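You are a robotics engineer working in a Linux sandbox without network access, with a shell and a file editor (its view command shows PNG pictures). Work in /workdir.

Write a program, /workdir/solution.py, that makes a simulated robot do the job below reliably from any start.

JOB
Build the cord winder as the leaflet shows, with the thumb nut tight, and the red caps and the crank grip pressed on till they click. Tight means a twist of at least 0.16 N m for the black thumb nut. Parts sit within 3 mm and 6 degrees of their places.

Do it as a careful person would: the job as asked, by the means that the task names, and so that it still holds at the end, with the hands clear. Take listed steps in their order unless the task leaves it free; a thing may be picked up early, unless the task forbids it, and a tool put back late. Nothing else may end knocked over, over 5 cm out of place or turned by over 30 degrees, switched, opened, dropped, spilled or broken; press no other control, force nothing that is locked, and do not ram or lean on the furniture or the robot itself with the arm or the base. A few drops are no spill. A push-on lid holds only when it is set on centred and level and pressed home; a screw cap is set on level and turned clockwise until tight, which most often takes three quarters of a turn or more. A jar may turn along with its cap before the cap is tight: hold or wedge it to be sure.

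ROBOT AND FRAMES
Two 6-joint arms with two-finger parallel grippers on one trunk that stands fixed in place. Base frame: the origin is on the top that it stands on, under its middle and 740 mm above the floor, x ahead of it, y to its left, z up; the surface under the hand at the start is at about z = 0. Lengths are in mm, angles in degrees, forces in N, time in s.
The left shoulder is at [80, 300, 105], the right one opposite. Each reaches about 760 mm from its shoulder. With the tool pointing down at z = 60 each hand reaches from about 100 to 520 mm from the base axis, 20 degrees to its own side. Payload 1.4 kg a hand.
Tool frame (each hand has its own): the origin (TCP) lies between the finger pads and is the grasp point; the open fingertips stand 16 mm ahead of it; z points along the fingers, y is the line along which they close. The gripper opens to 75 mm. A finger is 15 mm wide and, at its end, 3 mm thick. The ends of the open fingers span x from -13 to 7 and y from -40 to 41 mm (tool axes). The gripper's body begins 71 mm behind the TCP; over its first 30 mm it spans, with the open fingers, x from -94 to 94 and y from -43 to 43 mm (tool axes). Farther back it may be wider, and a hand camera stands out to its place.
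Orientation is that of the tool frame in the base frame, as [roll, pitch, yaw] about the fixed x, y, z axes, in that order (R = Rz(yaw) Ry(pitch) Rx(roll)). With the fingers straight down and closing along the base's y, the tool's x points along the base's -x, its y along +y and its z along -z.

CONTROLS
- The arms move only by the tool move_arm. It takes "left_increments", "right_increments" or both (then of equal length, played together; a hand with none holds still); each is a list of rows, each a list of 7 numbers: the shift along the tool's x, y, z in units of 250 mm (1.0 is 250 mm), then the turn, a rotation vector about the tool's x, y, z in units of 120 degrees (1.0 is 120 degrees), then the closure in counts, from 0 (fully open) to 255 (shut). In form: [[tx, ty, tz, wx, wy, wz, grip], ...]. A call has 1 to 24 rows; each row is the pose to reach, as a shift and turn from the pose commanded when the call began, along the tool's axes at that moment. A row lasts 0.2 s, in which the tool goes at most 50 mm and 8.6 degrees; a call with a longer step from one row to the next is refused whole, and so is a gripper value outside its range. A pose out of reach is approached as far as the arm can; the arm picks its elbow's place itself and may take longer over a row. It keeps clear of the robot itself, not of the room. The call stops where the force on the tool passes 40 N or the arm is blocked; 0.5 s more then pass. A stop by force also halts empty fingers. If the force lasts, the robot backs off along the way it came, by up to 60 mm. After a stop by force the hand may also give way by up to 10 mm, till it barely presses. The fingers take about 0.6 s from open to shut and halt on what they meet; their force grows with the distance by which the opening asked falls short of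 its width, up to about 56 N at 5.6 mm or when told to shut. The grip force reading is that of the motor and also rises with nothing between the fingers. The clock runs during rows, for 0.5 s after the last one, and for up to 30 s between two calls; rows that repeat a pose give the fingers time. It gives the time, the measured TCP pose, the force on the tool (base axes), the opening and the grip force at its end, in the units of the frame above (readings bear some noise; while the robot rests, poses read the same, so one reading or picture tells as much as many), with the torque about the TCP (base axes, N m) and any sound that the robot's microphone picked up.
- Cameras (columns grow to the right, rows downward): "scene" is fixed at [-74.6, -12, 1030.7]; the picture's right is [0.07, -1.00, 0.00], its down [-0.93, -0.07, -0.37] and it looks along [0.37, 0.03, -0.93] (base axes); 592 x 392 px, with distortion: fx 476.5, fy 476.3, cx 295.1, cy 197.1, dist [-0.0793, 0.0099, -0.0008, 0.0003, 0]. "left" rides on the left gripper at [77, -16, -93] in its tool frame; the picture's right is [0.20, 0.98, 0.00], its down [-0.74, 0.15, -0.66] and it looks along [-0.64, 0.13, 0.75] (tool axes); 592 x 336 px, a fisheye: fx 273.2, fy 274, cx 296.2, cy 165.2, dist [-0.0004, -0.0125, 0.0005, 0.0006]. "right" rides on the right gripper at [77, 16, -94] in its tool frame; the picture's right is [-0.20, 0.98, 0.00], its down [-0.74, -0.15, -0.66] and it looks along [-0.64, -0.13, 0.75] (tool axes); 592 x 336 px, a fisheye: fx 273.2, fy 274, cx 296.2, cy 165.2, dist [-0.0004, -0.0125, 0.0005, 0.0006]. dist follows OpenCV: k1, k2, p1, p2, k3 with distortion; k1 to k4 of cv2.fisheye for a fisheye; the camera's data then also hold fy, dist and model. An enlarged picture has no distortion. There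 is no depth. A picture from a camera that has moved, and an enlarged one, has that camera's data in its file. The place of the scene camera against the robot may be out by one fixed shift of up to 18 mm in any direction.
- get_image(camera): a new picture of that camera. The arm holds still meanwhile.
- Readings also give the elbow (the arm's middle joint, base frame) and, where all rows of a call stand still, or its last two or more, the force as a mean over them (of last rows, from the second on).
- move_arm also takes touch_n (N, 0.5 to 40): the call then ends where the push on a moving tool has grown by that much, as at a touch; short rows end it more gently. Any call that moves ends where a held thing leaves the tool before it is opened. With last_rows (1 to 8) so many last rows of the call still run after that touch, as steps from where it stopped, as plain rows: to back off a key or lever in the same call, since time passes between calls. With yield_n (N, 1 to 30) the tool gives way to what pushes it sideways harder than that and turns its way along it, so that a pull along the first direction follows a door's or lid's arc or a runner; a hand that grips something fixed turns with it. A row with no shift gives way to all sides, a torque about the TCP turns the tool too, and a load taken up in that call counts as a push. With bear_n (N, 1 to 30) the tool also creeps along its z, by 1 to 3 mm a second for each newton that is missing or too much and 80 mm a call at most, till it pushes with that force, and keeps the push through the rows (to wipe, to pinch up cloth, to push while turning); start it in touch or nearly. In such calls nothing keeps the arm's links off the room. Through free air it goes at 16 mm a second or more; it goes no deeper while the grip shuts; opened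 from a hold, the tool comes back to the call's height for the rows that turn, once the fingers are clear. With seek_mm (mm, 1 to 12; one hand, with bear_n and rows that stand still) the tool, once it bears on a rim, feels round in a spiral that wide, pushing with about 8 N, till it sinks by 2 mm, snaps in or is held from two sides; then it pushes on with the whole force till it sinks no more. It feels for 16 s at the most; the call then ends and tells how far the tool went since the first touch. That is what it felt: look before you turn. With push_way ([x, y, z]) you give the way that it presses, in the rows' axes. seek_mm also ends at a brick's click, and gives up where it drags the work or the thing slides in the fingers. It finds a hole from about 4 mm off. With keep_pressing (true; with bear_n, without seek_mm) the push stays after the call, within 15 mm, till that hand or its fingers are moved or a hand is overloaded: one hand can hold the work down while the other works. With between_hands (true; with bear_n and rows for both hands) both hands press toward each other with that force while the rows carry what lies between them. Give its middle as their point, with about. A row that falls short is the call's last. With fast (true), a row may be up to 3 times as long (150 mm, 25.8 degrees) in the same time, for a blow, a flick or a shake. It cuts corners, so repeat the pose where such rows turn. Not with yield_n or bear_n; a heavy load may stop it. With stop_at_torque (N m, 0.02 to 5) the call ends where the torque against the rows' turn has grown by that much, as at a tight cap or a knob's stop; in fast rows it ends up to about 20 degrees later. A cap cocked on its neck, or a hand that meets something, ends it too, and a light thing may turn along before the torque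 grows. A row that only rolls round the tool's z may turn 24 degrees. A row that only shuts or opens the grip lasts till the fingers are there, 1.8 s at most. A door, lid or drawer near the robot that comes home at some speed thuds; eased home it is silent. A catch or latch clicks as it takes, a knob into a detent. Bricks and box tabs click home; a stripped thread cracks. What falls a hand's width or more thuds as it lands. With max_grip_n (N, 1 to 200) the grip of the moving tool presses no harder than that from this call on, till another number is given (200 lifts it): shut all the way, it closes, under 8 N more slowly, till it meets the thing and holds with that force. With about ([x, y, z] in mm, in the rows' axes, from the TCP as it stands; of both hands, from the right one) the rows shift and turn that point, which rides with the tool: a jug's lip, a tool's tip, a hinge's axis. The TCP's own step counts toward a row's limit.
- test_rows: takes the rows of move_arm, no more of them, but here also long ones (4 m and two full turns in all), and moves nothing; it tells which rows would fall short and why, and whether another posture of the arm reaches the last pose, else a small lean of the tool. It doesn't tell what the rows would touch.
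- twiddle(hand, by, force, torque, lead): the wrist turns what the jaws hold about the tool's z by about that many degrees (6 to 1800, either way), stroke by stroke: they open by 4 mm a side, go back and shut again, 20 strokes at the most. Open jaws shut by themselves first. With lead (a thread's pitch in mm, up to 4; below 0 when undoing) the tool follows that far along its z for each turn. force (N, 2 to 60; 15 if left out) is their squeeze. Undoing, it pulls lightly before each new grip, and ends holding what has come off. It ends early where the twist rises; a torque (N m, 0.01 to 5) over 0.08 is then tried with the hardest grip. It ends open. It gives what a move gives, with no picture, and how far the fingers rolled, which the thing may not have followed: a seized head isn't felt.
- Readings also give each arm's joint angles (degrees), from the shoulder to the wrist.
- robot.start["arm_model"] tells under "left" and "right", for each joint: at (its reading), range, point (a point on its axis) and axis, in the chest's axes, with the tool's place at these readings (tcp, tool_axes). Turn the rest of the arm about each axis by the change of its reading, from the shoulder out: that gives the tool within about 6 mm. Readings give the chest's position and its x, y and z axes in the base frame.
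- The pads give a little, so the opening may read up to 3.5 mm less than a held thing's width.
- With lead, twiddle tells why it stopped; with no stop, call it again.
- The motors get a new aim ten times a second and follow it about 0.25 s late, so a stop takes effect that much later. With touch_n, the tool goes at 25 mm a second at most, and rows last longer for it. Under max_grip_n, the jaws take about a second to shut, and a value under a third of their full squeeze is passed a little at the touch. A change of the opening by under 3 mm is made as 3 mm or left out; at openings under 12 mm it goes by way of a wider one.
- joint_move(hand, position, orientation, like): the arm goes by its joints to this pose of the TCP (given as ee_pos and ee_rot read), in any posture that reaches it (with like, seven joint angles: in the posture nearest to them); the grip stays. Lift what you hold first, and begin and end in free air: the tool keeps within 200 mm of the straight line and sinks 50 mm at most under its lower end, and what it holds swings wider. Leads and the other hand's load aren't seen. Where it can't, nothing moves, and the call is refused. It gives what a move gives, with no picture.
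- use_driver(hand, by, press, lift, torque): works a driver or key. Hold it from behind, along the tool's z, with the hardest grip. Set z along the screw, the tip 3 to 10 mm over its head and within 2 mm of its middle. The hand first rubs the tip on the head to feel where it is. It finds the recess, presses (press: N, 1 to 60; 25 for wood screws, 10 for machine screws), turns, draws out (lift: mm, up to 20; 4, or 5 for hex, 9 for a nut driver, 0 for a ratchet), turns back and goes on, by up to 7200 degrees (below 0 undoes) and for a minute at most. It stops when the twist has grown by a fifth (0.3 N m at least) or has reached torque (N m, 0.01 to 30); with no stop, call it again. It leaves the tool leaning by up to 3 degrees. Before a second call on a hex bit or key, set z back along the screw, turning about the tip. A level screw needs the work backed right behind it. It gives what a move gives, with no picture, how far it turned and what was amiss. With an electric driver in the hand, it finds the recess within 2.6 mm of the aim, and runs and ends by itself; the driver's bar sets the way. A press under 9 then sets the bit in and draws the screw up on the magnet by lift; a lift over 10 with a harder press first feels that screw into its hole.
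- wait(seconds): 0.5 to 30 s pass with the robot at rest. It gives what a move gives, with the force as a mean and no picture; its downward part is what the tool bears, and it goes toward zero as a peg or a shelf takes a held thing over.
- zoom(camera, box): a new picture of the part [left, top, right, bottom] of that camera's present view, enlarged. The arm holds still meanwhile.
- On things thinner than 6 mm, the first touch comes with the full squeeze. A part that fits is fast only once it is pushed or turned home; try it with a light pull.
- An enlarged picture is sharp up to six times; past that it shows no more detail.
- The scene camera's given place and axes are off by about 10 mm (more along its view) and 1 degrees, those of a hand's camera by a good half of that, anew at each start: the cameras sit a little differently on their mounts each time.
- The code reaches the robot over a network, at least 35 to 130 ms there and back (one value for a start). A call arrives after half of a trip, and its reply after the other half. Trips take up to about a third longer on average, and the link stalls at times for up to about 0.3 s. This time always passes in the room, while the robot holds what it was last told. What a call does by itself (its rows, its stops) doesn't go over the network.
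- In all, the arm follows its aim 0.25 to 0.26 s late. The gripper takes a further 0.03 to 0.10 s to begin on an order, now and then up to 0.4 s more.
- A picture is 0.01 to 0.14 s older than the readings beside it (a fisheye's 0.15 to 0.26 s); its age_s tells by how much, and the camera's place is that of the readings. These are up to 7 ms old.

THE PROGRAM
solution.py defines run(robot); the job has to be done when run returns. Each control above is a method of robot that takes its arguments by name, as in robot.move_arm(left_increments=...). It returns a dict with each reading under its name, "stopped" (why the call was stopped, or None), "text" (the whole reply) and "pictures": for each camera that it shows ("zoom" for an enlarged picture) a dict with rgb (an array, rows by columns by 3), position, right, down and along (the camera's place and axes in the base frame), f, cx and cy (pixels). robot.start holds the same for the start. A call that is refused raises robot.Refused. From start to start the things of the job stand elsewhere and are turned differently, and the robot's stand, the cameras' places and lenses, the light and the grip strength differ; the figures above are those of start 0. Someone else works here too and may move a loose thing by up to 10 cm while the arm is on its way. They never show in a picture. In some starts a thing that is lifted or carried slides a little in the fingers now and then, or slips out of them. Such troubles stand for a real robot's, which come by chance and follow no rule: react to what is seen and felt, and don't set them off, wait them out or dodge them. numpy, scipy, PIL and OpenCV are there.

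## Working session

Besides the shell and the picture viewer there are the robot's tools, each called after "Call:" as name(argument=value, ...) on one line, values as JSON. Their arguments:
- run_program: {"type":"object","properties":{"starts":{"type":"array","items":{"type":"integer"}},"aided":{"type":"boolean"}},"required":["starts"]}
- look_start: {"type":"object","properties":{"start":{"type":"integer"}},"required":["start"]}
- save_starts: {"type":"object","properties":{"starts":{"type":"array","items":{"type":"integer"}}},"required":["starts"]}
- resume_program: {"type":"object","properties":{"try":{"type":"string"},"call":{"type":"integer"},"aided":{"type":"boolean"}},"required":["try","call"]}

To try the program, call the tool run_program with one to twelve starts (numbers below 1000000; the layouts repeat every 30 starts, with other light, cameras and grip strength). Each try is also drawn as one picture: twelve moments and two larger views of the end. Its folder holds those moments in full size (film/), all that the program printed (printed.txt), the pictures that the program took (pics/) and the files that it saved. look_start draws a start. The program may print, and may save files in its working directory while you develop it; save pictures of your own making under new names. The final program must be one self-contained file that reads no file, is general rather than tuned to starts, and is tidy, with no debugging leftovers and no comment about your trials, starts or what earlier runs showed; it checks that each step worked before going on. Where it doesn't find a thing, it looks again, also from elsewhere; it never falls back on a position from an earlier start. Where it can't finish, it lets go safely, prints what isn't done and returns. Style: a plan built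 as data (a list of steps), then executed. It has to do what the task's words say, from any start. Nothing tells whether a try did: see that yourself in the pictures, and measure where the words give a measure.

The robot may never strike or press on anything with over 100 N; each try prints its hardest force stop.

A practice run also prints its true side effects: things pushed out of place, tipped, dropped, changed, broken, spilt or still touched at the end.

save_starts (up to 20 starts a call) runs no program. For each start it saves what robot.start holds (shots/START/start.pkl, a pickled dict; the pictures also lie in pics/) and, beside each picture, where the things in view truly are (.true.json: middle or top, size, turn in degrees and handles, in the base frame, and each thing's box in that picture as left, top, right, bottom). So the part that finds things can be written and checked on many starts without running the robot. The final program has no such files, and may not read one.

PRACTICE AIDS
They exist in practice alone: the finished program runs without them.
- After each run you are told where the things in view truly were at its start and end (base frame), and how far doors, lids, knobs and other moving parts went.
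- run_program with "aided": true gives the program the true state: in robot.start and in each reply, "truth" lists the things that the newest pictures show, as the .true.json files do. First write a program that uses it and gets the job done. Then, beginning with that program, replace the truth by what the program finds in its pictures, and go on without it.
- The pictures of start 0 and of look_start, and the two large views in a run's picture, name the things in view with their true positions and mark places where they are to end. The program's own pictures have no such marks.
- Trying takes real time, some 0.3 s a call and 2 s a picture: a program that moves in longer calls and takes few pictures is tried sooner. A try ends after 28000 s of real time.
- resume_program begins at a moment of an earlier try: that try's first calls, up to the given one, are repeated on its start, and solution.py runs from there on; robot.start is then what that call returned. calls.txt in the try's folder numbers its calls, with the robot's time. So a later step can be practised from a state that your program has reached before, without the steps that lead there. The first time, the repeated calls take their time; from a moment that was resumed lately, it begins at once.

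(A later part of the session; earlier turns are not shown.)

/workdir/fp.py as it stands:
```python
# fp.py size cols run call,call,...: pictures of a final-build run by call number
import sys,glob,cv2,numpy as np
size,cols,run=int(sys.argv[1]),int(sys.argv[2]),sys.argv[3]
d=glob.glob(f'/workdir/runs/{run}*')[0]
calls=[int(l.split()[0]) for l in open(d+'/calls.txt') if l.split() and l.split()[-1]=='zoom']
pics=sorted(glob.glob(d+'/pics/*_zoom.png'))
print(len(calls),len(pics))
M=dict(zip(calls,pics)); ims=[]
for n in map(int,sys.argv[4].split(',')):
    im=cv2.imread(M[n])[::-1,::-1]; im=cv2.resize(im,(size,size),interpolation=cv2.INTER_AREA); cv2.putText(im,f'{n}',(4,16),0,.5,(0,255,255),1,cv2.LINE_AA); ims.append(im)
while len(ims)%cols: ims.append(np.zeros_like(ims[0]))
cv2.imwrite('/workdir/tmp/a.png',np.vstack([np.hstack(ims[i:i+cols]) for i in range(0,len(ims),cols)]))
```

```bash
cd /workdir && cat src/e_table.py src/f_survey.py
```

```text
# ------------------------------------------------------------------ what is on the table

class Part(Body):
    """A part of the kit; steps holds the steps of the plan that have been done with it."""

    def __init__(self, kind, pose):
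        super().__init__(kind.solids, pose)
        self.kind, self.steps, self.merit = kind, [], 1.0

    @property
    def fitted(self):
        return bool(self.steps)

    @property
    def fallen(self):
        return self.kind is not self.kind.upright

    @property
    def middle(self):
        return carry(self.pose, (0, 0, self.kind.height / 2))


def about_shaft(degrees):
    return motion([0, 0, 0, 0, 0, math.radians(degrees)], np.r_[SHAFT, 0])


class Table:
    """The things that are known to be there."""

    def __init__(self):
        self.plate, self.leaflet, self.parts, self.hints = None, None, [], []

    def lose(self, part):
        """Forgets a part, but not where it was."""
        self.parts.remove(part)
        self.hints.append(part.pose[:3, 3])

    def missing(self):
        counts = [(kind, kind.count - sum(part.kind.upright is kind for part in self.parts)) for kind in KINDS]
        return [(kind, count) for kind, count in counts if count > 0]

    def bodies(self, but=()):
        return [body for body in (self.plate, self.leaflet, *self.parts) if body and body not in but]

    def floors(self):
        """The flat pieces on which a part may have come to rest."""
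        discs = [part for part in self.parts if part.kind.marks]
        return [Body(body.solids[:1], body.pose) for body in (TABLE_TOP, self.plate, *discs)]

    def loose(self, kind):
        return [part for part in self.parts if part.kind.upright is kind and not part.fitted]

    def fitted(self, kind):
        return [part for part in self.parts if part.kind is kind and part.fitted]

    def reel(self):
        """The fitted parts that turn together on the shaft."""
        return [part for kind in (ORANGE, PEG, YELLOW, GRIP) for part in self.fitted(kind)]

    def turn_reel(self, degrees):
        for part in self.reel():
            part.pose = about_shaft(degrees) @ part.pose

    def cloud(self, but=()):
        return np.vstack([np.empty((0, 3))] + [body.cloud() for body in self.bodies(but)])


# ------------------------------------------------------------------ finding a way

TRAVEL_FLOOR, TRAVEL_ROOM = 68.0, 14.0


def hand_bodies(arm, tool, opening):
    return fingers(tool, opening) + fingers(tool, opening, WEBS) + [Body(arm.solids, tool)]


def clearance(arm, q, opening, cloud, load=None):
    """How near the hand at these joint angles, with a load (in the tool's frame), comes to the cloud."""
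    tool = arm.tool_at(q)
    bodies = hand_bodies(arm, tool, opening) + ([load.moved(tool)] if load else [])
    bodies.append(Body([WRIST_MOTOR], arm.stand @ links(arm.side, q + arm.offsets)[3]))
    cloud = cloud[np.abs(cloud[:, :2] - tool[:2, 3]).max(1) < 230]
    room = FAR
    for body in bodies:
        lowest = min(carry(body.pose, solid.points)[:, 2].min() for solid in body.solids)
        points = carry(inverse(body.pose), cloud[cloud[:, 2] > lowest - FAR])
        room = min(room, *(solid.distance(points) for solid in body.solids))
    return room


def lowest_point(arm, q, opening, load=None):
    tool = arm.tool_at(q)
    return min(body.corners()[:, 2].min()
               for body in hand_bodies(arm, tool, opening) + ([load.moved(tool)] if load else []))


def leaning_out(arm, tool):
    """Joint angles for the tool, leaned outward as far as the wrist's range makes it necessary."""
    bearing = math.radians(arm.bearing_to(tool[:3, 3]))
    axis = np.array([math.sin(bearing), -math.cos(bearing), 0])
    for extra in np.radians(np.arange(0, 50, 2)):
        q = arm.joints_for(motion(np.r_[0, 0, 0, axis * extra], tool[:3, 3]) @ tool)
        if joint_room(q) > 0:
            return q
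    return None


def route(arm, goal, cloud):
    """Joint waypoints to the goal that keep clear of things: up, over and down, as low as will do."""
    start, end = arm.joints, arm.joints_for(goal)
    if joint_room(end) < -2:
        raise Trouble(f"the {arm.name} arm can't reach there")
    ends = [arm.tool, goal]
    rooms = [clearance(arm, q, arm.opening, cloud, arm.load) for q in (start, end)]
    rooms = [min(TRAVEL_ROOM, room - 3) if room > 0 else -FAR for room in rooms]

    def rise(tool, height):
        return [leaning_out(arm, shift(z=z - tool[2, 3]) @ tool)
                for z in np.linspace(tool[2, 3], height, int(max(height - tool[2, 3], 0) / 20 + 1.9))[1:]]

    def shortfall(q, wanted):
        return wanted - clearance(arm, q, arm.opening, cloud, arm.load)

    best = None
    for height in np.arange(min(tool[2, 3] for tool in ends), 290, 20):
        up, down = rise(ends[0], height), rise(ends[1], height)
        if any(q is None for q in up + down):
            break
        first, last = ([start] + up)[-1], ([end] + down)[-1]
        over = [first] + arm.between(first, last, 15.0)
        faults = [shortfall(q, rooms[0]) for q in up] + [shortfall(q, rooms[1]) for q in down]
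        for q in over:
            way = [np.linalg.norm(arm.tool_at(q)[:2, 3] - tool[:2, 3]) for tool in ends]
            wanted = min(TRAVEL_ROOM, *(max(room, 3) + 0.2 * far for room, far in zip(rooms, way)))
            faults.append(shortfall(q, wanted) + FAR * (shortfall(q, 0) > 0))
            if min(way) > 25:
                faults.append(TRAVEL_FLOOR - lowest_point(arm, q, arm.opening, arm.load))
        if best is None or max(faults) < best[0]:
            best = max(faults), up + ([end] + down)[::-1]
        if best[0] <= 0:
            break
    if best is None or best[0] > TRAVEL_ROOM - 5:
        raise Trouble(f"there is no free way for the {arm.name} arm")
    return best[1]


def travel(arm, table, goal):
    arm.set_calibration(arm.calibration)
    arm.follow(route(arm, goal, table.cloud()), pace=22.0 if arm.load else 38.0)


def lookout(arm, point, swing, tilt, height):
    """A pose within reach, as near to the wanted one as can be, with the point in view below the fingertips."""
    changes = [(more, up) for more in range(-45, 31, 3) for up in range(-60, 31, 10) if height + up >= 120]
    for more, up in sorted(changes, key=lambda change: abs(change[0]) + abs(change[1]) / 2):
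        tool = hand_pose((0, 0, height + up), arm.bearing_to(np.array(point)) + swing, tilt + more)
        camera = (tool @ arm.mount)[:3, 3]
        sight = tool[:3, :3] @ unit(np.array([-0.42, arm.side * 0.1, 1]))
        tool = shift(*(np.array(point) - camera - sight * (point[2] - camera[2]) / sight[2])) @ tool
        if sight[2] < -0.3 and joint_room(arm.joints_for(tool)) > 1 and arm.reach_to(tool[:3, 3]) > 165:
            return tool
    raise Trouble(f"the {arm.name} arm can't get a view of that place")


# ------------------------------------------------------------------ calibrating an arm on the plate

WIDE_BOX = (128, 0, 464, 336)
# Where to look for the plate (robot's frame, for the left arm), and the views of it that fix the
# arm's calibration: (swing, tilt, height).
PLATE_GUESSES = [(330, -30), (330, 120), (330, -170), (220, 0)]
PLATE_VIEWS = [(0, 22, 185), (-35, 25, 185), (35, 25, 185), (0, 42, 175), (15, 30, 235), (-15, 12, 175)]


def spot_plate(view):
    """The plate's rough pose in a view that shows most of it, else None."""
    seen = view.cover(view.hand, 6) == 0
    evidence = (seen * (view.colour("plate") * (1 - view.colour("green")) - 0.4)).astype(np.float32)
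    cells = np.stack(np.meshgrid(np.arange(-100, 101) * 4.0, np.arange(-100, 101) * 4.0, [18.0]), -1)[:, :, 0]
    best = (0.25, None)
    for yaw in range(-90, 90, 4):
        frame = shift(300) @ spin(2, yaw)
        pixels = view.project(carry(frame, cells))
        score = cv2.blur(sample(evidence, pixels) * view.shows(pixels), (33, 65), borderType=cv2.BORDER_CONSTANT)
        if score.max() > best[0]:
            row, column = np.unravel_index(score.argmax(), score.shape)
            best = score.max(), frame @ shift(*cells[row, column, :2])
    return best[1]


def fit_plate(view, pose, spread, colour_windows):
    fit = Fit([(view, [Body(PLATE, pose)], view.hand)], pose[:3, 3], spread, colour_windows)
    return fit, fit.move @ pose


def solve_arm(arm, sights):
    """Calibrates the arm so that the cameras' poses agree with the sights of the plate.

    A sight holds joint angles, the camera's pose as seen from the plate and that pose's weight.
    """
    def misfit(values):
        arm.set_calibration(values)
        errors = [weight @ step_of(arm.tool_at(q) @ arm.mount @ inverse(camera), camera[:3, 3])
                  for q, camera, weight in sights]
        return np.r_[np.ravel(errors), (values - usual) / CALIBRATION_SPREAD]

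    usual = np.r_[arm.calibration[:2], 0, arm.calibration[3], np.zeros(13)]
    arm.set_calibration(least_squares(misfit, arm.calibration, loss="soft_l1", max_nfev=30).x)


def sight_of(q, view, fit, pose):
    """What a fit of the plate tells about the camera that took the view."""
    lever = np.eye(6)
    lever[:3, 3:] = np.cross(view.camera[:3, 3] - pose[:3, 3], np.eye(3))
    lever = np.kron(np.eye(2), pose[:3, :3].T) @ lever
    doubt = lever @ np.linalg.inv(fit.information / 20 + 1e-6 * np.eye(6)) @ lever.T
    doubt += np.diag(np.r_[[0.8] * 3, np.radians([0.15] * 3)] ** 2)
    return q, inverse(pose) @ view.camera, np.linalg.inv(np.linalg.cholesky(doubt))


def find_plate(arm, swing):
    """Ties the arm's frame to the plate by a view that leaves no doubt about which way round it lies."""
    arm.set_calibration(np.zeros(len(CALIBRATION_SPREAD)))
    for x, y in PLATE_GUESSES:
        place = x, y * arm.side
        for more in (0, 15, -15):
            travel(arm, Table(), lookout(arm, (*place, 15), (swing + more) * arm.side, 35, 195))
            view = arm.view(WIDE_BOX)
            pose = spot_plate(view)
            if pose is None:
                break
            fits = [fit_plate(view, pose @ spin(2, turn), [25, 25, 20, 5, 5, 6], (40, 30, 22, 15, 10, 7, 5))
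                    for turn in (0, 180)]
            (rival, _), (fit, pose) = sorted(fits, key=lambda pair: pair[0].quality)
            dbg('find plate', arm.name, '%.2f %.2f' % (fit.quality, rival.quality), pose[:3, 3])
            if fit.quality > max(0.5, rival.quality + 0.15):
                sight = sight_of(arm.joints, view, fit, pose)
                arm.set_calibration(np.r_[pose[:2, 3], 0, heading(pose[:2, 0]), np.zeros(13)])
                solve_arm(arm, [sight])
                return [(arm.joints, view)], [sight]
            place = pose[:2, 3]
    raise Trouble(f"the {arm.name} camera doesn't find the base plate")


def retaken(arm, q, view):
    """The view with its camera and hand where the arm's present calibration puts them."""
    move = arm.tool_at(q) @ arm.mount @ inverse(view.camera)
    view.camera, view.hand = move @ view.camera, [body.moved(move) for body in view.hand]
    return view


def view_plate(arm, table, shots, sights):
    """Adds views of the plate from several sides to the shots, and calibrates the arm as it goes."""
    for swing, tilt, height in PLATE_VIEWS:
        travel(arm, table, lookout(arm, (0, 0, 20), swing * arm.side, tilt, height))
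        view = arm.view_of(table.plate.corners(), 20)
        shots.append((arm.joints, view))
        fit, pose = fit_plate(view, np.eye(4), [10, 10, 10, 2, 2, 2], (30, 20, 14, 9, 6))
        if fit.quality > 0.45:
            sights.append(sight_of(arm.joints, view, fit, pose))
            solve_arm(arm, sights)
    return shots


def reconcile(arm, shots):
    """Calibrates the arm on all the shots together; tells whether enough of them agree."""
    fits = [(q, view, *fit_plate(retaken(arm, q, view), np.eye(4), [1, 1, 1, 0.2, 0.2, 0.2], (6,)))
            for q, view in shots]
    sights = [sight_of(*entry) for entry in fits if entry[2].quality > 0.55]
    dbg('plate q', np.array([entry[2].quality for entry in fits]))
    if len(sights) >= 4:
        solve_arm(arm, sights)
    return len(sights) >= 4


def calibrate_arm(arm, table):
    """Finds where the arm stands from the plate and how far its joints are off; gives the views."""
    table.plate = Body(PLATE, np.eye(4))
    for swing in (0, 20, -20):
        shots = view_plate(arm, table, *find_plate(arm, swing))
        if all(reconcile(arm, shots) for _ in range(2)):
            return [retaken(arm, q, view) for q, view in shots]
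    raise Trouble(f"the {arm.name} arm's views of the plate don't agree")


# ------------------------------------------------------------------ finding the leaflet and the parts

def find_leaflet(views, table):
    """The leaflet, from the places where its white margin is brighter than what lies around it."""
    half = LEAFLET_WIDTH / 2
    edge = np.array([(0, y, 0) for y in np.linspace(4 - half, half - 4, 14)]
                    + [(0, side * half, z) for side in (1, -1) for z in range(8, 80, 12)])
    outward = np.where(edge[:, 2:] > 0, np.sign(edge) * [0, 1, 0], -UP)
    probes = carry(LEAFLET_LEAN, edge + outward * np.array([-4, 5, 16])[:, None, None])
    covers = [view.cover(view.hand + [table.plate], 3) for view in views]

    def best_of(xs, ys, yaw):
        places = np.array([(x, y, 0) for x in xs for y in ys])
        points = carry(spin(2, yaw), probes) + places[:, None, None]
        total, seen = 0.0, 1.0
        for view, cover in zip(views, covers):
            pixels = view.project(points)
            level = np.log(sample(view.image[..., 1], pixels) + 4)
            weight = ((sample(cover, pixels) == 0) & view.shows(pixels)).all(1)
            total += weight * np.clip((level[:, 0] - level[:, 1:].max(1)) / 0.15, -0.3, 1)
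            seen += weight
        scores = (total / seen).mean(1)
        return scores.max(), *places[scores.argmax(), :2], yaw

    _, x, y, yaw = max(best_of(range(160, 340, 6), range(-220, 221, 8), yaw) for yaw in range(-9, 10, 3))
    score, x, y, yaw = max(best_of(x + np.arange(-8, 9, 2), y + np.arange(-12, 13, 3), yaw + more)
                           for more in range(-2, 3))
    dbg('leaflet', score, x, y, yaw)
    return Body(LEAFLET, shift(x, y) @ spin(2, yaw)) if score > 0.25 else None


def turned_to_marks(view, kind, pose, others):
    """The pose of a disc, turned about its axis so that studs, holes and pin lie where its face has blots."""
    face = view.cover([Body(kind.solids[:1], pose @ np.diag([0.95, 0.95, 1, 1]))]) > view.cover(others, 3)
    if not face.any():
        return pose
    shade = np.log(view.image[..., 0] + 4)
    blots = np.maximum(1 - view.colour(kind.colour), ramp(np.median(shade[face]) - shade, 0.35, 0.7))
    blots = cv2.GaussianBlur(np.where(face, blots, 0.15).astype(np.float32), (0, 0), 0.8 * view.scale(pose[:3, 3]))
    points = np.array([0.7 * corner + 0.3 * mark.centre for mark in kind.marks
                       for corner in mark.points[::len(mark.points) // 12]])
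    points[:, 2] = np.maximum(points[:, 2], DISC_TOP)
    turns = np.arange(-180, 180)
    pixels = view.project(np.array([carry(pose @ spin(2, turn), points) for turn in turns]))
    scores = np.where(view.shows(pixels), sample(blots, pixels), 0.15).mean(1) - 0.03 * (np.abs(turns) > 20)
    return pose @ spin(2, turns[scores.argmax()])


def rising(bodies, level):
    """Those pieces of the bodies that rise above the level."""
    pieces = [Body([solid], body.pose) for body in bodies for solid in body.solids]
    return [piece for piece in pieces if piece.corners()[:, 2].max() > level + 2]


def likeness(view, part, others):
    """How fully the part's colour fills its place in the view without spilling over its outline."""
    own, band = view.cover([part]), max(2, round(3 * view.scale(part.middle)))
    free = view.cover(rising(others, part.pose[2, 3]), 2) == 0
    inside, outside = free & (own > 0), free & (view.cover([part], band) > view.cover([part], 1))
    colour = view.colour(part.kind.colour)
    return colour[inside].sum() / (inside.sum() + 20) - colour[outside].sum() / (outside.sum() + 20)


def fit_resting(view, part, others, reach):
    """The part where it rests according to the view, within reach of where it was thought to be."""
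    others = view.near(part, others + view.hand, reach)
    pose = search(view, [part], others, part.middle, reach, True) @ part.pose
    part = Part(part.kind, turned_to_marks(view, part.kind, pose, others) if part.kind.marks else pose)
    turn = 3 if part.kind.marks or part.kind.lying else 0.01
    scale = view.scale(part.middle)
    fit = Fit([(view, [part], others)], part.middle, [5, 5, 1, 0.01, 0.01, turn],
              narrowing(scale * max(3, part.kind.radius / 9)) + [4], narrowing(1.2 * scale) + [4, 3, 2.5])
    part = Part(part.kind, fit.move @ part.pose)
    part.merit = fit.quality * likeness(view, part, others)
    return part


FAIR_MERIT = 0.22


def recognise(views, postures, place, others):
    """The part near the place, in that one of the postures which the clearest views bear out best."""
    views = sorted(views, key=lambda view: -view.clarity(Part(postures[0], shift(*place)), others))[:3]
    parts = [fit_resting(view, Part(posture, shift(*place) @ spin(2, yaw)), others, 25)
             for posture in postures for yaw in range(0, 360, 20 if posture.lying else 360)
             for view in views[:1 if posture.lying else 3]]
    return max(parts, key=lambda part: part.merit - 0.1 * part.fallen)


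def find_parts(views, postures, floor, known, count):
    """Up to count parts of one kind that the views show on the floor, beside the known bodies."""
    kind, low, high = postures[0], floor.corners().min(0), floor.corners().max(0)
    places = np.stack(np.meshgrid(np.arange(low[0], high[0], 3), np.arange(low[1], high[1], 3), high[2]), -1)[:, :, 0]
    cells = places + UP * np.mean([posture.solids[0].centre[2] for posture in postures])
    pixels = [view.project(cells) for view in views]
    weights = [view.shows(at) * view.scale(cells) for view, at in zip(views, pixels)]
    colours = [sample(view.colour(kind.colour), at) for view, at in zip(views, pixels)]

    def mask(bodies):
        for view, at, weight in zip(views, pixels, weights):
            weight *= 1 - sample(view.cover(bodies + view.hand, 4), at)

    mask(rising(known, high[2]))
    found, untried, size = [], floor.covers(places).astype(float), int(kind.radius / 2)
    for _ in range(count + 7):
        votes = sum(weight * colour for weight, colour in zip(weights, colours)) / (sum(weights) + 0.8)
        votes = (cv2.blur(votes, (size, size)) - cv2.blur(votes, (3 * size, 3 * size))) * untried
        cell = np.unravel_index(votes.argmax(), votes.shape)
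        if votes[cell] < 0.12 or len(found) == count:
            break
        part = recognise(views, postures, places[cell], known + found)
        dbg(kind.name, round(votes[cell], 2), places[cell], part.pose[:2, 3], round(part.merit, 2), part.fallen * ('lying %.0f' % heading(part.pose[:2, 0]) if part.kind.lying else 'upside down'))
        untried *= np.linalg.norm(places - places[cell], axis=2) > kind.radius
        if part.merit > FAIR_MERIT + 0.1 * (part.fallen or high[2] > 0):
            found.append(part)
            mask([part])
    for view in views:
        view.maps.clear()
    return found


# Places to look at for loose parts (for the left arm): x, y and the hand's tilt.
LOOKOUTS = [(130, 120, 30), (150, 240, 25), (130, 370, 20), (-70, 320, 5)]
MIRROR_Y = 60.0


def park(arm, table):
    goal = shift(*arm.foot) @ spin(2, 25 * arm.side) @ hand_pose((215, 0, 175), 0, 10)
    if np.linalg.norm(arm.tool[:3, 3] - goal[:3, 3]) > 25:
        travel(arm, table, goal)


def make_room(arms, table, arm):
    for other in arms:
        if other is not arm:
            park(other, table)


def nearest_arm(arms, table, part):
    """The arm whose hand is nearest to the part; the other one makes room for it."""
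    arm = min(arms, key=lambda arm: np.linalg.norm(arm.tool[:3, 3] - part.middle))
    make_room(arms, table, arm)
    return arm


def lookouts(arm):
    return [(np.array([x, y if arm.side > 0 else MIRROR_Y - y, 0]), tilt) for x, y, tilt in LOOKOUTS]


def look_around(arm, table):
    views = []
    for point, tilt in lookouts(arm):
        travel(arm, table, lookout(arm, point, 0, tilt, 180))
        views.append(arm.view(WIDE_BOX))
    park(arm, table)
    return views


def find_missing(arms, table):
    """Looks for the parts whose place isn't known: where they were last, then all over the table."""
    looks = [(min(arms, key=lambda arm: arm.reach_to(point)), point, swing, 25)
             for swing in (0, 35, -35) for point in table.hints]
    near_first = sorted(arms, key=lambda arm: sum(arm.reach_to(point) for point in table.hints))
    looks += [(arm, point, swing, tilt) for swing in (0, 30) for arm in near_first for point, tilt in lookouts(arm)]
    views = []
    for arm, point, swing, tilt in looks:
        if not table.missing():
            table.hints = []
            return
        try:
            make_room(arms, table, arm)
            travel(arm, table, lookout(arm, point, swing, tilt, 180))
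        except Trouble:
            continue
        arm.set_opening(0)
        views = views[-2:] + [arm.view(WIDE_BOX)]
        for floor in table.floors():
            for kind, count in table.missing():
                table.parts += find_parts(views, kind.postures, floor, table.bodies(), count)


# Poses (for the left arm) in which a camera is calibrated on the fingers: the place, the bearing and the tilt.
FINGER_POSES = [((300, 380, 150), 25, 8), ((240, 420, 170), 45, 5), ((330, 300, 190), 0, 15)]


def calibrate_camera(arm, table):
    for (x, y, z), bearing, tilt in FINGER_POSES:
        travel(arm, table, hand_pose((x, y * arm.side, z), bearing * arm.side, tilt))
        if arm.calibrate_camera():
            return
    raise Trouble(f"the {arm.name} camera doesn't show the fingers where they should be")


def survey(arms, table):
    views = []
    for arm in arms:
        calibrate_camera(arm, table)
    for arm in arms:
        arm.set_opening(0)
        views += calibrate_arm(arm, table) + look_around(arm, table)
        dbg(arm.name, arm.calibration)
    table.leaflet = find_leaflet(views, table)
    for kind in KINDS:
        table.parts += find_parts(views, [kind], TABLE_TOP, table.bodies(), kind.count)
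    find_missing(arms, table)
```

```bash
cd /workdir && sed -n 1,400p src/h_work.py
```

```text
# ------------------------------------------------------------------ taking a part and putting it down

# How far from the shaft a part has to stand for a hand to get at it once the reel is there.
REEL_SPACE = 130.0


def padded(body, margin):
    corners = body.corners()
    return np.vstack([corners + way * margin for way in np.vstack([np.eye(3), -np.eye(3)])])


def fine_fit(view, part, others, spread, reach, axes=np.eye(4)):
    """The fit of a part that is known to within reach; its colour helps if that is far."""
    others = view.near(part, others + view.hand)
    windows = narrowing(reach * view.scale(part.corners()).max())
    plain = part.kind.colour in ("white", "black") or part.kind.lying
    by_colour = windows if reach > 1.5 and not plain else []
    return Fit([(view, [part], others)], part.middle, spread, by_colour,
               windows[len(by_colour):] + [5, 4, 3, 2.5, 2, 2], axes, SLACK)


def along_sight(camera, point, rise):
    """The shift, along the camera's line of sight, that raises the point by so much."""
    ray = point - camera[:3, 3]
    return shift(*(ray * rise / ray[2]))


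def check_posture(view, table, part, merit):
    """Makes sure that no other posture of a loose part has clearly more merit in the view."""
    postures = part.kind.upright.postures
    if len(postures) > 1:
        rival = recognise([view], postures, part.pose[:3, 3], table.bodies([part]))
        dbg('rival', postures.index(rival.kind), rival.pose[:3, 3], '%.0f %.2f' % (heading(rival.pose[:2, 0]), rival.merit))
        if rival.merit > merit + 0.2:
            table.parts[table.parts.index(part)] = rival
            raise Trouble(f"the {part.kind.name} doesn't rest as it seemed to")


def locate(view, table, part, reach):
    """The pose of a loose part as the view shows it; the part is given up as lost if it doesn't."""
    others = table.bodies([part])
    found = fit_resting(view, part, others, reach)
    rough = along_sight(view.camera, found.middle, part.pose[2, 3] - found.pose[2, 3]) @ found.pose
    best = 0.42, rough if found.merit > FAIR_MERIT else None
    turn = 3 if part.kind.marks or part.kind.lying else 0.01
    for guess, doubt in ((found, 1), (part, 3), (part, 1.5), (part, 5)):
        fit = fine_fit(view, guess, others, [3, 3, 0.7, 0.3, 0.3, turn], doubt)
        if fit.quality > best[0] + 0.03:
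            best = fit.quality, fit.move @ guess.pose
        if best[0] > 0.62:
            break
    dbg('sight', part.kind.name, best[1] is not None and (best[1] - part.pose)[:3, 3], 'merit %.2f q %.2f' % (found.merit, best[0]))
    if best[0] < 0.6:
        check_posture(view, table, part, max(found.merit, FAIR_MERIT))
    if best[1] is None:
        table.lose(part)
        raise Trouble(f"the {part.kind.name} isn't where it was")
    return best[1]


def sight_loose(view, table, part, reach):
    """Brings a loose part's pose up to date; gives its foot as the arm sees it."""
    pose = locate(view, table, part, reach)
    moved = np.linalg.norm(pose[:2, 3] - part.pose[:2, 3])
    part.pose = shift(*pose[:2, 3], part.pose[2, 3]) @ spin(2, heading(pose[:2, 0]))
    if moved > 10:
        raise Trouble(f"the {part.kind.name} has been moved")
    return pose[:3, 3]


def check_neighbours(view, table, part):
    """Makes sure that the loose parts which the view shows around this one are still there."""
    for other in table.parts:
        near = np.linalg.norm(other.middle - part.middle) < 130 and other is not part
        if near and not other.fitted and view.clarity(other, table.bodies([other])) > 1.4:
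            locate(view, table, other, 12)


def centred(pose):
    """The nearest pose in the hand that the two flat pads allow: the axis midway between them."""
    turn = aligning(pose[:3, 2], unit(pose[:3, 2] * [1, 0, 1]))
    return motion(np.r_[0, -pose[1, 3], 0, turn], pose[:3, 3]) @ pose


# How far a held part may be from where it is thought to be, along and about axes of which y crosses
# the pads and z is the part's own: in a fresh hold, at a later look, and after a slide.
FRESH_HOLD = [0.8, 0.2, 1.2, 0.2, 0.5, 1]
SAME_HOLD = [0.05, 0.05, 1, 0.03, 0.03, 1]
SLID_HOLD = [4, 0.3, 6, 0.4, 10, 1]


def sight_held(arm, table, view, spread=SAME_HOLD):
    """Brings the pose of the part in the hand up to date."""
    load, tool, others = arm.load, arm.tool, table.bodies()
    if not arm.grips(load.kind):
        raise Trouble(f"the {load.kind.name} is no longer in the {arm.name} hand")
    start = tool @ (centred(load.pose) if spread is FRESH_HOLD else load.pose)
    axes = motion(np.r_[0, 0, 0, aligning(-tool[:3, 2], start[:3, 2])], np.zeros(3)) @ tool
    guesses = [(start, spread, reach) for reach in (0.5, 1.5, 3)]
    guesses += [(tool @ centred(inverse(tool) @ shift(z=-drop) @ start), SLID_HOLD, 4) for drop in (0, 4, 8, 13)]
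    best = -1.0, start
    for pose, doubt, reach in guesses:
        part = Part(load.kind, turned_to_marks(view, load.kind, pose, view.hand) if load.kind.marks else pose)
        fit = fine_fit(view, part, others, doubt, reach, axes)
        if fit.quality > best[0] + (0.15 if doubt is SLID_HOLD else 0.03):
            best = fit.quality, fit.move @ part.pose
            dbg('   slid?', 'q %.2f' % fit.quality) if doubt is SLID_HOLD else None
        if best[0] > 0.7:
            break
    dbg('held', 'q %.2f' % best[0], 'change', _step(inverse(tool) @ best[1] @ inverse(load.pose), load.pose[:3, 3]), 'at', (inverse(tool) @ best[1])[:3, 3], 'lean %.1f' % lean(best[1]), 'w', arm.opening)
    if best[0] < 0.3:
        raise Trouble(f"the {load.kind.name} can't be made out in the {arm.name} hand")
    load.pose = inverse(tool) @ best[1]


def pick(grasp, table):
    arm, part, kind = grasp.arm, grasp.part, grasp.part.kind

    def tool_for(foot, back):
        return grasp_pose(foot, kind, grasp.pick_bearing, grasp.tilt) @ shift(z=-back)

    travel(arm, table, tool_for(part.pose[:3, 3], HOVER))
    arm.set_opening(kind.width + PICK_PLAY, max_grip_n=200)
    view = arm.view(WIDE_BOX)
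    foot = sight_loose(view, table, part, 20)
    check_neighbours(view, table, part)
    arm.line(tool_for(foot, 16))
    foot = sight_loose(arm.view_of(padded(part, 5)), table, part, 5)
    arm.settle(tool_for(foot, 0), 1.8, 3)
    arm.set_opening(0)
    dbg('closed', arm.opening, arm.tool[:3, 3] - tool_for(foot, 0)[:3, 3])
    if not arm.grips(kind):
        arm.set_opening(kind.width + PICK_PLAY)
        table.lose(part)
        raise Trouble(f"the {arm.name} hand didn't get hold of the {kind.name}")
    table.parts.remove(part)
    arm.load = Part(kind.upright, inverse(arm.tool) @ shift(z=foot[2] - part.pose[2, 3]) @ part.pose @ kind.turn)
    arm.line(shift(z=25) @ arm.tool, free=False)
    sight_held(arm, table, arm.view_of(padded(arm.load.moved(arm.tool), 6)), FRESH_HOLD)


def upright_tool(load, foot, bearing):
    """The tool, facing along the bearing, with which the load is upright with its foot at that point."""
    tool = hand_pose((0, 0, 0), bearing, 0)
    held = tool @ load.pose
    return motion(np.r_[foot - held[:3, 3], aligning(held[:3, 2], UP)], held[:3, 3]) @ tool


def ways_down(load):
    """The load in each posture in which the hand can put it down, the best first.

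    Where that takes a steep tilt, it is put down leaning by a part of what would topple it.
    """
    level = load.pose @ spin(2, heading(load.pose[1, :2]) - 90) if len(load.kind.postures) > 1 else load.pose
    for posture in load.kind.postures:
        for roll in (0, 180)[:1 + posture.lying]:
            pose = level @ spin(2, roll) @ inverse(posture.turn)
            tilt, leeway = heading(-pose[[2, 0], 2]), 0.4 * heading((posture.height, posture.footprint))
            leaning = math.radians(np.clip(tilt - np.clip(tilt, -25, 41), -leeway, leeway))
            if abs(tilt) < 62:
                pose = motion([0, 0, 0, 0, -leaning, 0], pose[:3, 3]) @ pose
                yield Part(posture, pose @ shift(z=-abs(leaning) * posture.footprint / 2))


def free_place(arm, load, cloud):
    """A place on the table and a bearing for putting the load down, so that it can be taken again; or None."""
    places = np.array([(x, y, 0.0) for x in range(-100, 200, 15) for y in range(-310, 390, 15)
                       if math.dist((x, y), SHAFT) > REEL_SPACE + 15])
    room = cKDTree(cloud[:, :2]).query(places[:, :2])[0] - load.kind.radius
    merits = np.minimum(room, 60) - 0.2 * np.abs(np.linalg.norm(places[:, :2] - arm.foot, axis=1) - 330)

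    def rate(foot, bearing):
        tools = [upright_tool(load, foot + UP * z, bearing) for z in (0, 30)]
        if load.fallen:
            again = heading((tools[0] @ load.pose)[:2, 0]) + 180 if load.kind.lying else bearing
            tools += [grasp_pose(foot, load.kind, again, RIGHTING_TILT) @ shift(z=-back) for back in (0, HOVER)]
        return ease(arm, tools, load.kind.width + PICK_PLAY, cloud)

    for foot in places[np.argsort(-merits)][:80]:
        rating, bearing = best_bearing(arm.bearing_to(foot), lambda bearing: rate(foot, bearing))
        if rating > -8:
            return foot, bearing
    return None


def put_down(arm, table):
    """Puts the part in the hand down on a free place of the table, as nearly upright as the hold allows."""
    for load in ways_down(arm.load):
        place = free_place(arm, load, table.cloud())
        if place:
            break
    else:
        raise Trouble(f"there is no free place for the {arm.load.kind.name}")
    foot, bearing = place
    travel(arm, table, upright_tool(load, foot + UP * 25, bearing))
    arm.line(upright_tool(load, foot - UP * 3, bearing), pace=4, free=False)
    arm.relax()
    pose, arm.load = arm.tool @ load.pose, None
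    dbg('put down', load.kind.name, load.kind.upright.postures.index(load.kind), pose[:3, 3], 'lean %.1f' % lean(pose), 'bearing %.0f tilt %.0f' % (bearing, 180 - lean(arm.tool)))
    table.parts.append(Part(load.kind, shift(*pose[:2, 3]) @ spin(2, heading(pose[:2, 0]))))
    arm.set_opening(load.kind.width + PICK_PLAY)
    arm.line(shift(z=15) @ arm.tool @ shift(z=-20))


def set_aside(arms, table, parts, attempt):
    """Moves one of the parts to a place where it is easy to take, or else a part that is in the way."""
    beside = [other for other in table.parts if not other.fitted and other not in parts
              and any(math.dist(other.middle, part.middle) < other.kind.radius + 60 for part in parts)]
    grasp = choose_grasp(arms, table, parts, None, attempt) or choose_grasp(arms, table, beside, None, attempt)
    if not grasp:
        raise Trouble(f"no hand can take the {parts[0].kind.name}")
    dbg('ASIDE', grasp.part.kind.name, grasp.arm.name, grasp.part.pose[:2, 3], 'tilt', grasp.tilt, 'rating %.1f' % grasp.rating)
    make_room(arms, table, grasp.arm)
    pick(grasp, table)
    put_down(grasp.arm, table)
    if grasp.part in beside:
        raise Trouble(f"the {grasp.part.kind.name} was in the way")


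def from_shaft(part):
    return math.dist(part.pose[:2, 3], SHAFT)


def candidates(table, step):
    """The parts to choose from: one that hangs on the post already, else one that crowds the shaft, else all."""
    parts = table.loose(step.kind)
    if not parts:
        raise Trouble(f"no {step.kind.name} is to be found")
    hanging = [part for part in parts if math.dist(part.pose[:2, 3], step.pose(table, 0)[:2, 3]) < 5]
    return hanging or [part for part in parts if from_shaft(part) < REEL_SPACE] or parts


# ------------------------------------------------------------------ putting a part on its post

def rough_turn(view, reel, others):
    """By how many degrees the reel has turned, going by where its colours lie in the view."""
    corners = view.project(np.vstack([part.corners() for part in reel]))
    low, high = np.maximum(corners.min(0), 0), np.minimum(corners.max(0), view.size)
    pitch = 1.4 * view.scale(reel[-1].middle)
    pixels = np.stack(np.meshgrid(*[np.arange(a, b, pitch) for a, b in zip(low, high)]), -1).reshape(-1, 2)
    before = view.cast(others, pixels)[0]
    levels = {part.kind.colour: sample(view.colour(part.kind.colour), pixels) for part in reel}
    rest = 1 - np.max(list(levels.values()), axis=0)
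    table = np.array([levels.get(solid.colour, rest) for part in reel for solid in part.solids] + [rest])

    def agreement(turn):
        reach, owner = view.cast([part.moved(about_shaft(turn)) for part in reel], pixels)
        return table[np.where(reach < before, owner, -1), np.arange(len(pixels))].sum() - 0.4 * abs(turn)

    rough = max(range(-28, 29, 4), key=agreement)
    return max(range(rough - 2, rough + 3), key=agreement)


# How far the winder may be from where the arm takes it to be: at a first look and at a later one.
FIRST_LOOK = [2, 2, 1, 0.4, 0.4, 0.4]
LATER_LOOK = [0.5, 0.5, 0.15, 0.15, 0.15, 0.15]
SEATED = 2.5


def sight_fixture(arm, table, step, view, reach):
    """Ties the arm's frame to the winder, where the view shows it well, and notes how the reel is turned."""
    reel, end = table.reel(), step.pose(table, step.top)[:3, 3]
    windows = narrowing(reach * view.scale(end))
    rounds = windows, windows[-2:] + [5, 4, 3, 2.5, 2, 2]
    frame = [table.plate] + [part for part in table.parts if part.fitted and part not in reel]
    pieces = [Body([solid], part.pose) for part in reel for solid in part.solids]
    still = [piece for piece in pieces if np.linalg.norm(piece.corners().mean(0)[:2] - SHAFT) < 5]

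    def others(but):
        return view.hand + ([arm.load.moved(arm.tool)] if arm.load else []) + table.bodies(but + [table.leaflet])

    fit = Fit([(view, frame + still, others(frame + reel) + [piece for piece in pieces if piece not in still])],
              end, FIRST_LOOK if reach > 2 else LATER_LOOK, *rounds, slack=SLACK)
    dbg('fixture', 'q %.2f n %d' % (fit.quality, fit.count), _step(fit.move, end))
    if fit.quality < 0.4 or fit.count < 40:
        return
    arm.correct(inverse(fit.move), view)
    if reel:
        rough = rough_turn(view, reel, others(reel))
        table.turn_reel(rough)
        axis, play = np.r_[SHAFT, end[2]], 0.4 if step.carrier else 0.01
        fit = Fit([(view, reel, others(reel))], axis, [play, play, play / 4, play, play, 1.5], *rounds, slack=SLACK)
        turn = math.degrees(step_of(fit.move, axis)[5])
        dbg('   reel q %.2f' % fit.quality, _step(fit.move, axis), 'rough', rough)
        table.turn_reel(turn)
        arm.correct(about_shaft(turn) @ inverse(fit.move), view)


def height_on_post(view, table, step, part):
    """The height at which the view shows the part on its post; None if it doesn't."""
    on_post = inverse(step.pose(table, 0)) @ part.pose
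    best = 0.47 if part.kind is PEG else 0.35, None
    for height in [on_post[2, 3], *np.arange(step.seat, step.top + 2, 4)]:
        guess = Part(part.kind, step.pose(table, height) @ spin(2, heading(on_post[:2, 0])))
        fit = fine_fit(view, guess, table.bodies([part]), [0.5, 0.5, 3, 1, 1, 2], 2.5)
        if fit.quality > best[0] + 0.03:
            best = fit.quality, height + step_of(fit.move, guess.middle)[2]
        if best[0] > 0.65:
            break
    dbg('SEATED', step.name, 'q %.2f' % best[0], None if best[1] is None else '%+.1f' % (best[1] - step.seat))
    return best[1]


def sight_on_post(arm, table, step, part):
    """Finds at what height the part is on its post, looking again from elsewhere unless it is as low as
    expected. It is given up as lost if no look shows it there."""
    expected, heights = part.pose[2, 3] - step.pose(table, 0)[2, 3], []
    for swing in (None, 25, -25):
        if swing:
            travel(arm, table, lookout(arm, part.middle, swing, 25, 215))
        on_post = inverse(step.pose(table, 0)) @ part.pose
        view = arm.view(WIDE_BOX) if swing else arm.view_of(padded(part, 25))
        sight_fixture(arm, table, step, view, 3 if swing else 2)
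        part.pose = step.pose(table, 0) @ on_post
        height = height_on_post(view, table, step, part)
        if height is not None:
            heights.append(height)
            part.pose = shift(z=height - on_post[2, 3]) @ part.pose
            if height < expected + SEATED:
                return height
    if not heights:
        table.lose(part)
        raise Trouble(f"the {part.kind.name} isn't on its post")
    return heights[-1]


class Fitting:
    """Takes a part and brings it onto its post."""

    def __init__(self, arms, table, step, attempt):
        grasp = choose_grasp(arms, table, candidates(table, step), step, attempt)
        if not grasp:
            set_aside(arms, table, candidates(table, step), attempt)
            raise Trouble(f"the {step.kind.name} had to be moved to get a good hold of it")
        dbg('STEP', step.name, grasp.arm.name, grasp.part.pose[:2, 3], 'tilt', grasp.tilt, 'bearings %.0f %.0f' % (grasp.pick_bearing, wrap(grasp.place_bearing)), 'rating %.1f' % grasp.rating)
        self.arm, self.bearing, self.table, self.step = grasp.arm, grasp.place_bearing, table, step
        make_room(arms, table, self.arm)
        pick(grasp, table)
        travel(self.arm, table, self.tool_for(step.top + ABOVE))
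        view = self.arm.view(WIDE_BOX)
        sight_held(self.arm, table, view)
        sight_fixture(self.arm, table, step, view, 3)
        self.arm.heard = ""

    @property
    def foot(self):
        return carry(self.arm.tool, self.arm.load.pose[:3, 3])

    @property
    def height(self):
        return self.foot[2] - self.step.pose(self.table, 0)[2, 3]

    @property
    def clicked(self):
        return "snap" in self.arm.heard or "click" in self.arm.heard

    def tool_for(self, height):
        """The tool, near the planned bearing, with which the part is upright at this height."""
        load, foot = self.arm.load, self.step.pose(self.table, height)[:3, 3]
        tool = upright_tool(load, foot, self.bearing)
        if not load.kind.marks:
            return tool
        askew = wrap(heading((tool @ load.pose)[:2, 0]) - wanted_yaw(self.table, load.kind), 60)
        return upright_tool(load, foot, self.bearing - askew)

    def look(self):
        arm, end = self.arm, self.step.pose(self.table, self.step.top)
        below = carry(end, [(x, y, -45) for x, y in around(25)])
        view = arm.view_of(np.vstack([padded(arm.load.moved(arm.tool), 4), below]))
        sight_held(arm, self.table, view)
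        sight_fixture(arm, self.table, self.step, view, 1.5)

    def centre(self, gate, aside, within):
        """Nudges the wrist till a turn of the shoulder alone would take the part's foot through the gate."""
        for tries_left in range(6, -1, -1):
            self.look()
            target = self.step.pose(self.table, gate)[:3, 3] + carry(spin(2, self.bearing), (*aside, 0))
            slopes = self.arm.slopes(self.foot)[:, [1, 3, 4]]
            turns = np.linalg.solve(slopes, target - self.foot)
            misses = (np.abs(turns) * np.linalg.norm(slopes, axis=0))[1:]
            dbg('miss', misses * np.sign(turns[1:]), 'gap %.1f' % (self.height - gate))
            if np.linalg.norm(misses) < within + 0.05 * (6 - tries_left) or not tries_left:
                return
            if misses.max() > 4 or self.height < gate + 1.5:
                self.arm.line(self.tool_for(gate + GAP + max(gate + 1.5 - self.height, 0)), pace=5, free=False)
            else:
                self.arm.nudge(np.r_[0, 0, 0, turns[1:] * (misses > 0.6 * within), 0])

    def plunge(self, gate, sure):
        """Lowers the part at the gate, pushing harder if it seems to be part way in; tells whether it is through."""
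        through = gate - min(sure, 0.7 * (gate - self.step.seat))
        for depth, below in ((self.height - gate + 1.64 * sure, np.inf), (4, np.inf), (8, gate - 1)):
            if through <= self.height < below:
                self.arm.plunge(self.foot, depth)
                dbg('PLUNGE', self.step.name, gate, self.foot - self.step.pose(self.table, gate)[:3, 3], 'F', self.arm.reply[self.arm.name + '_force'], 'BLOCKED' * int(self.height > through))
        return self.height < through

    def rest_on(self, gate):
```

```bash
cd /workdir && python3 fp.py 320 5 052_start165 368,370,374,378,382,384,387,390,392,395,398,400,403,407,410,413,416,419,421,424,428,430,436,440,443,445,448,451,453
```

```text
153 153
```

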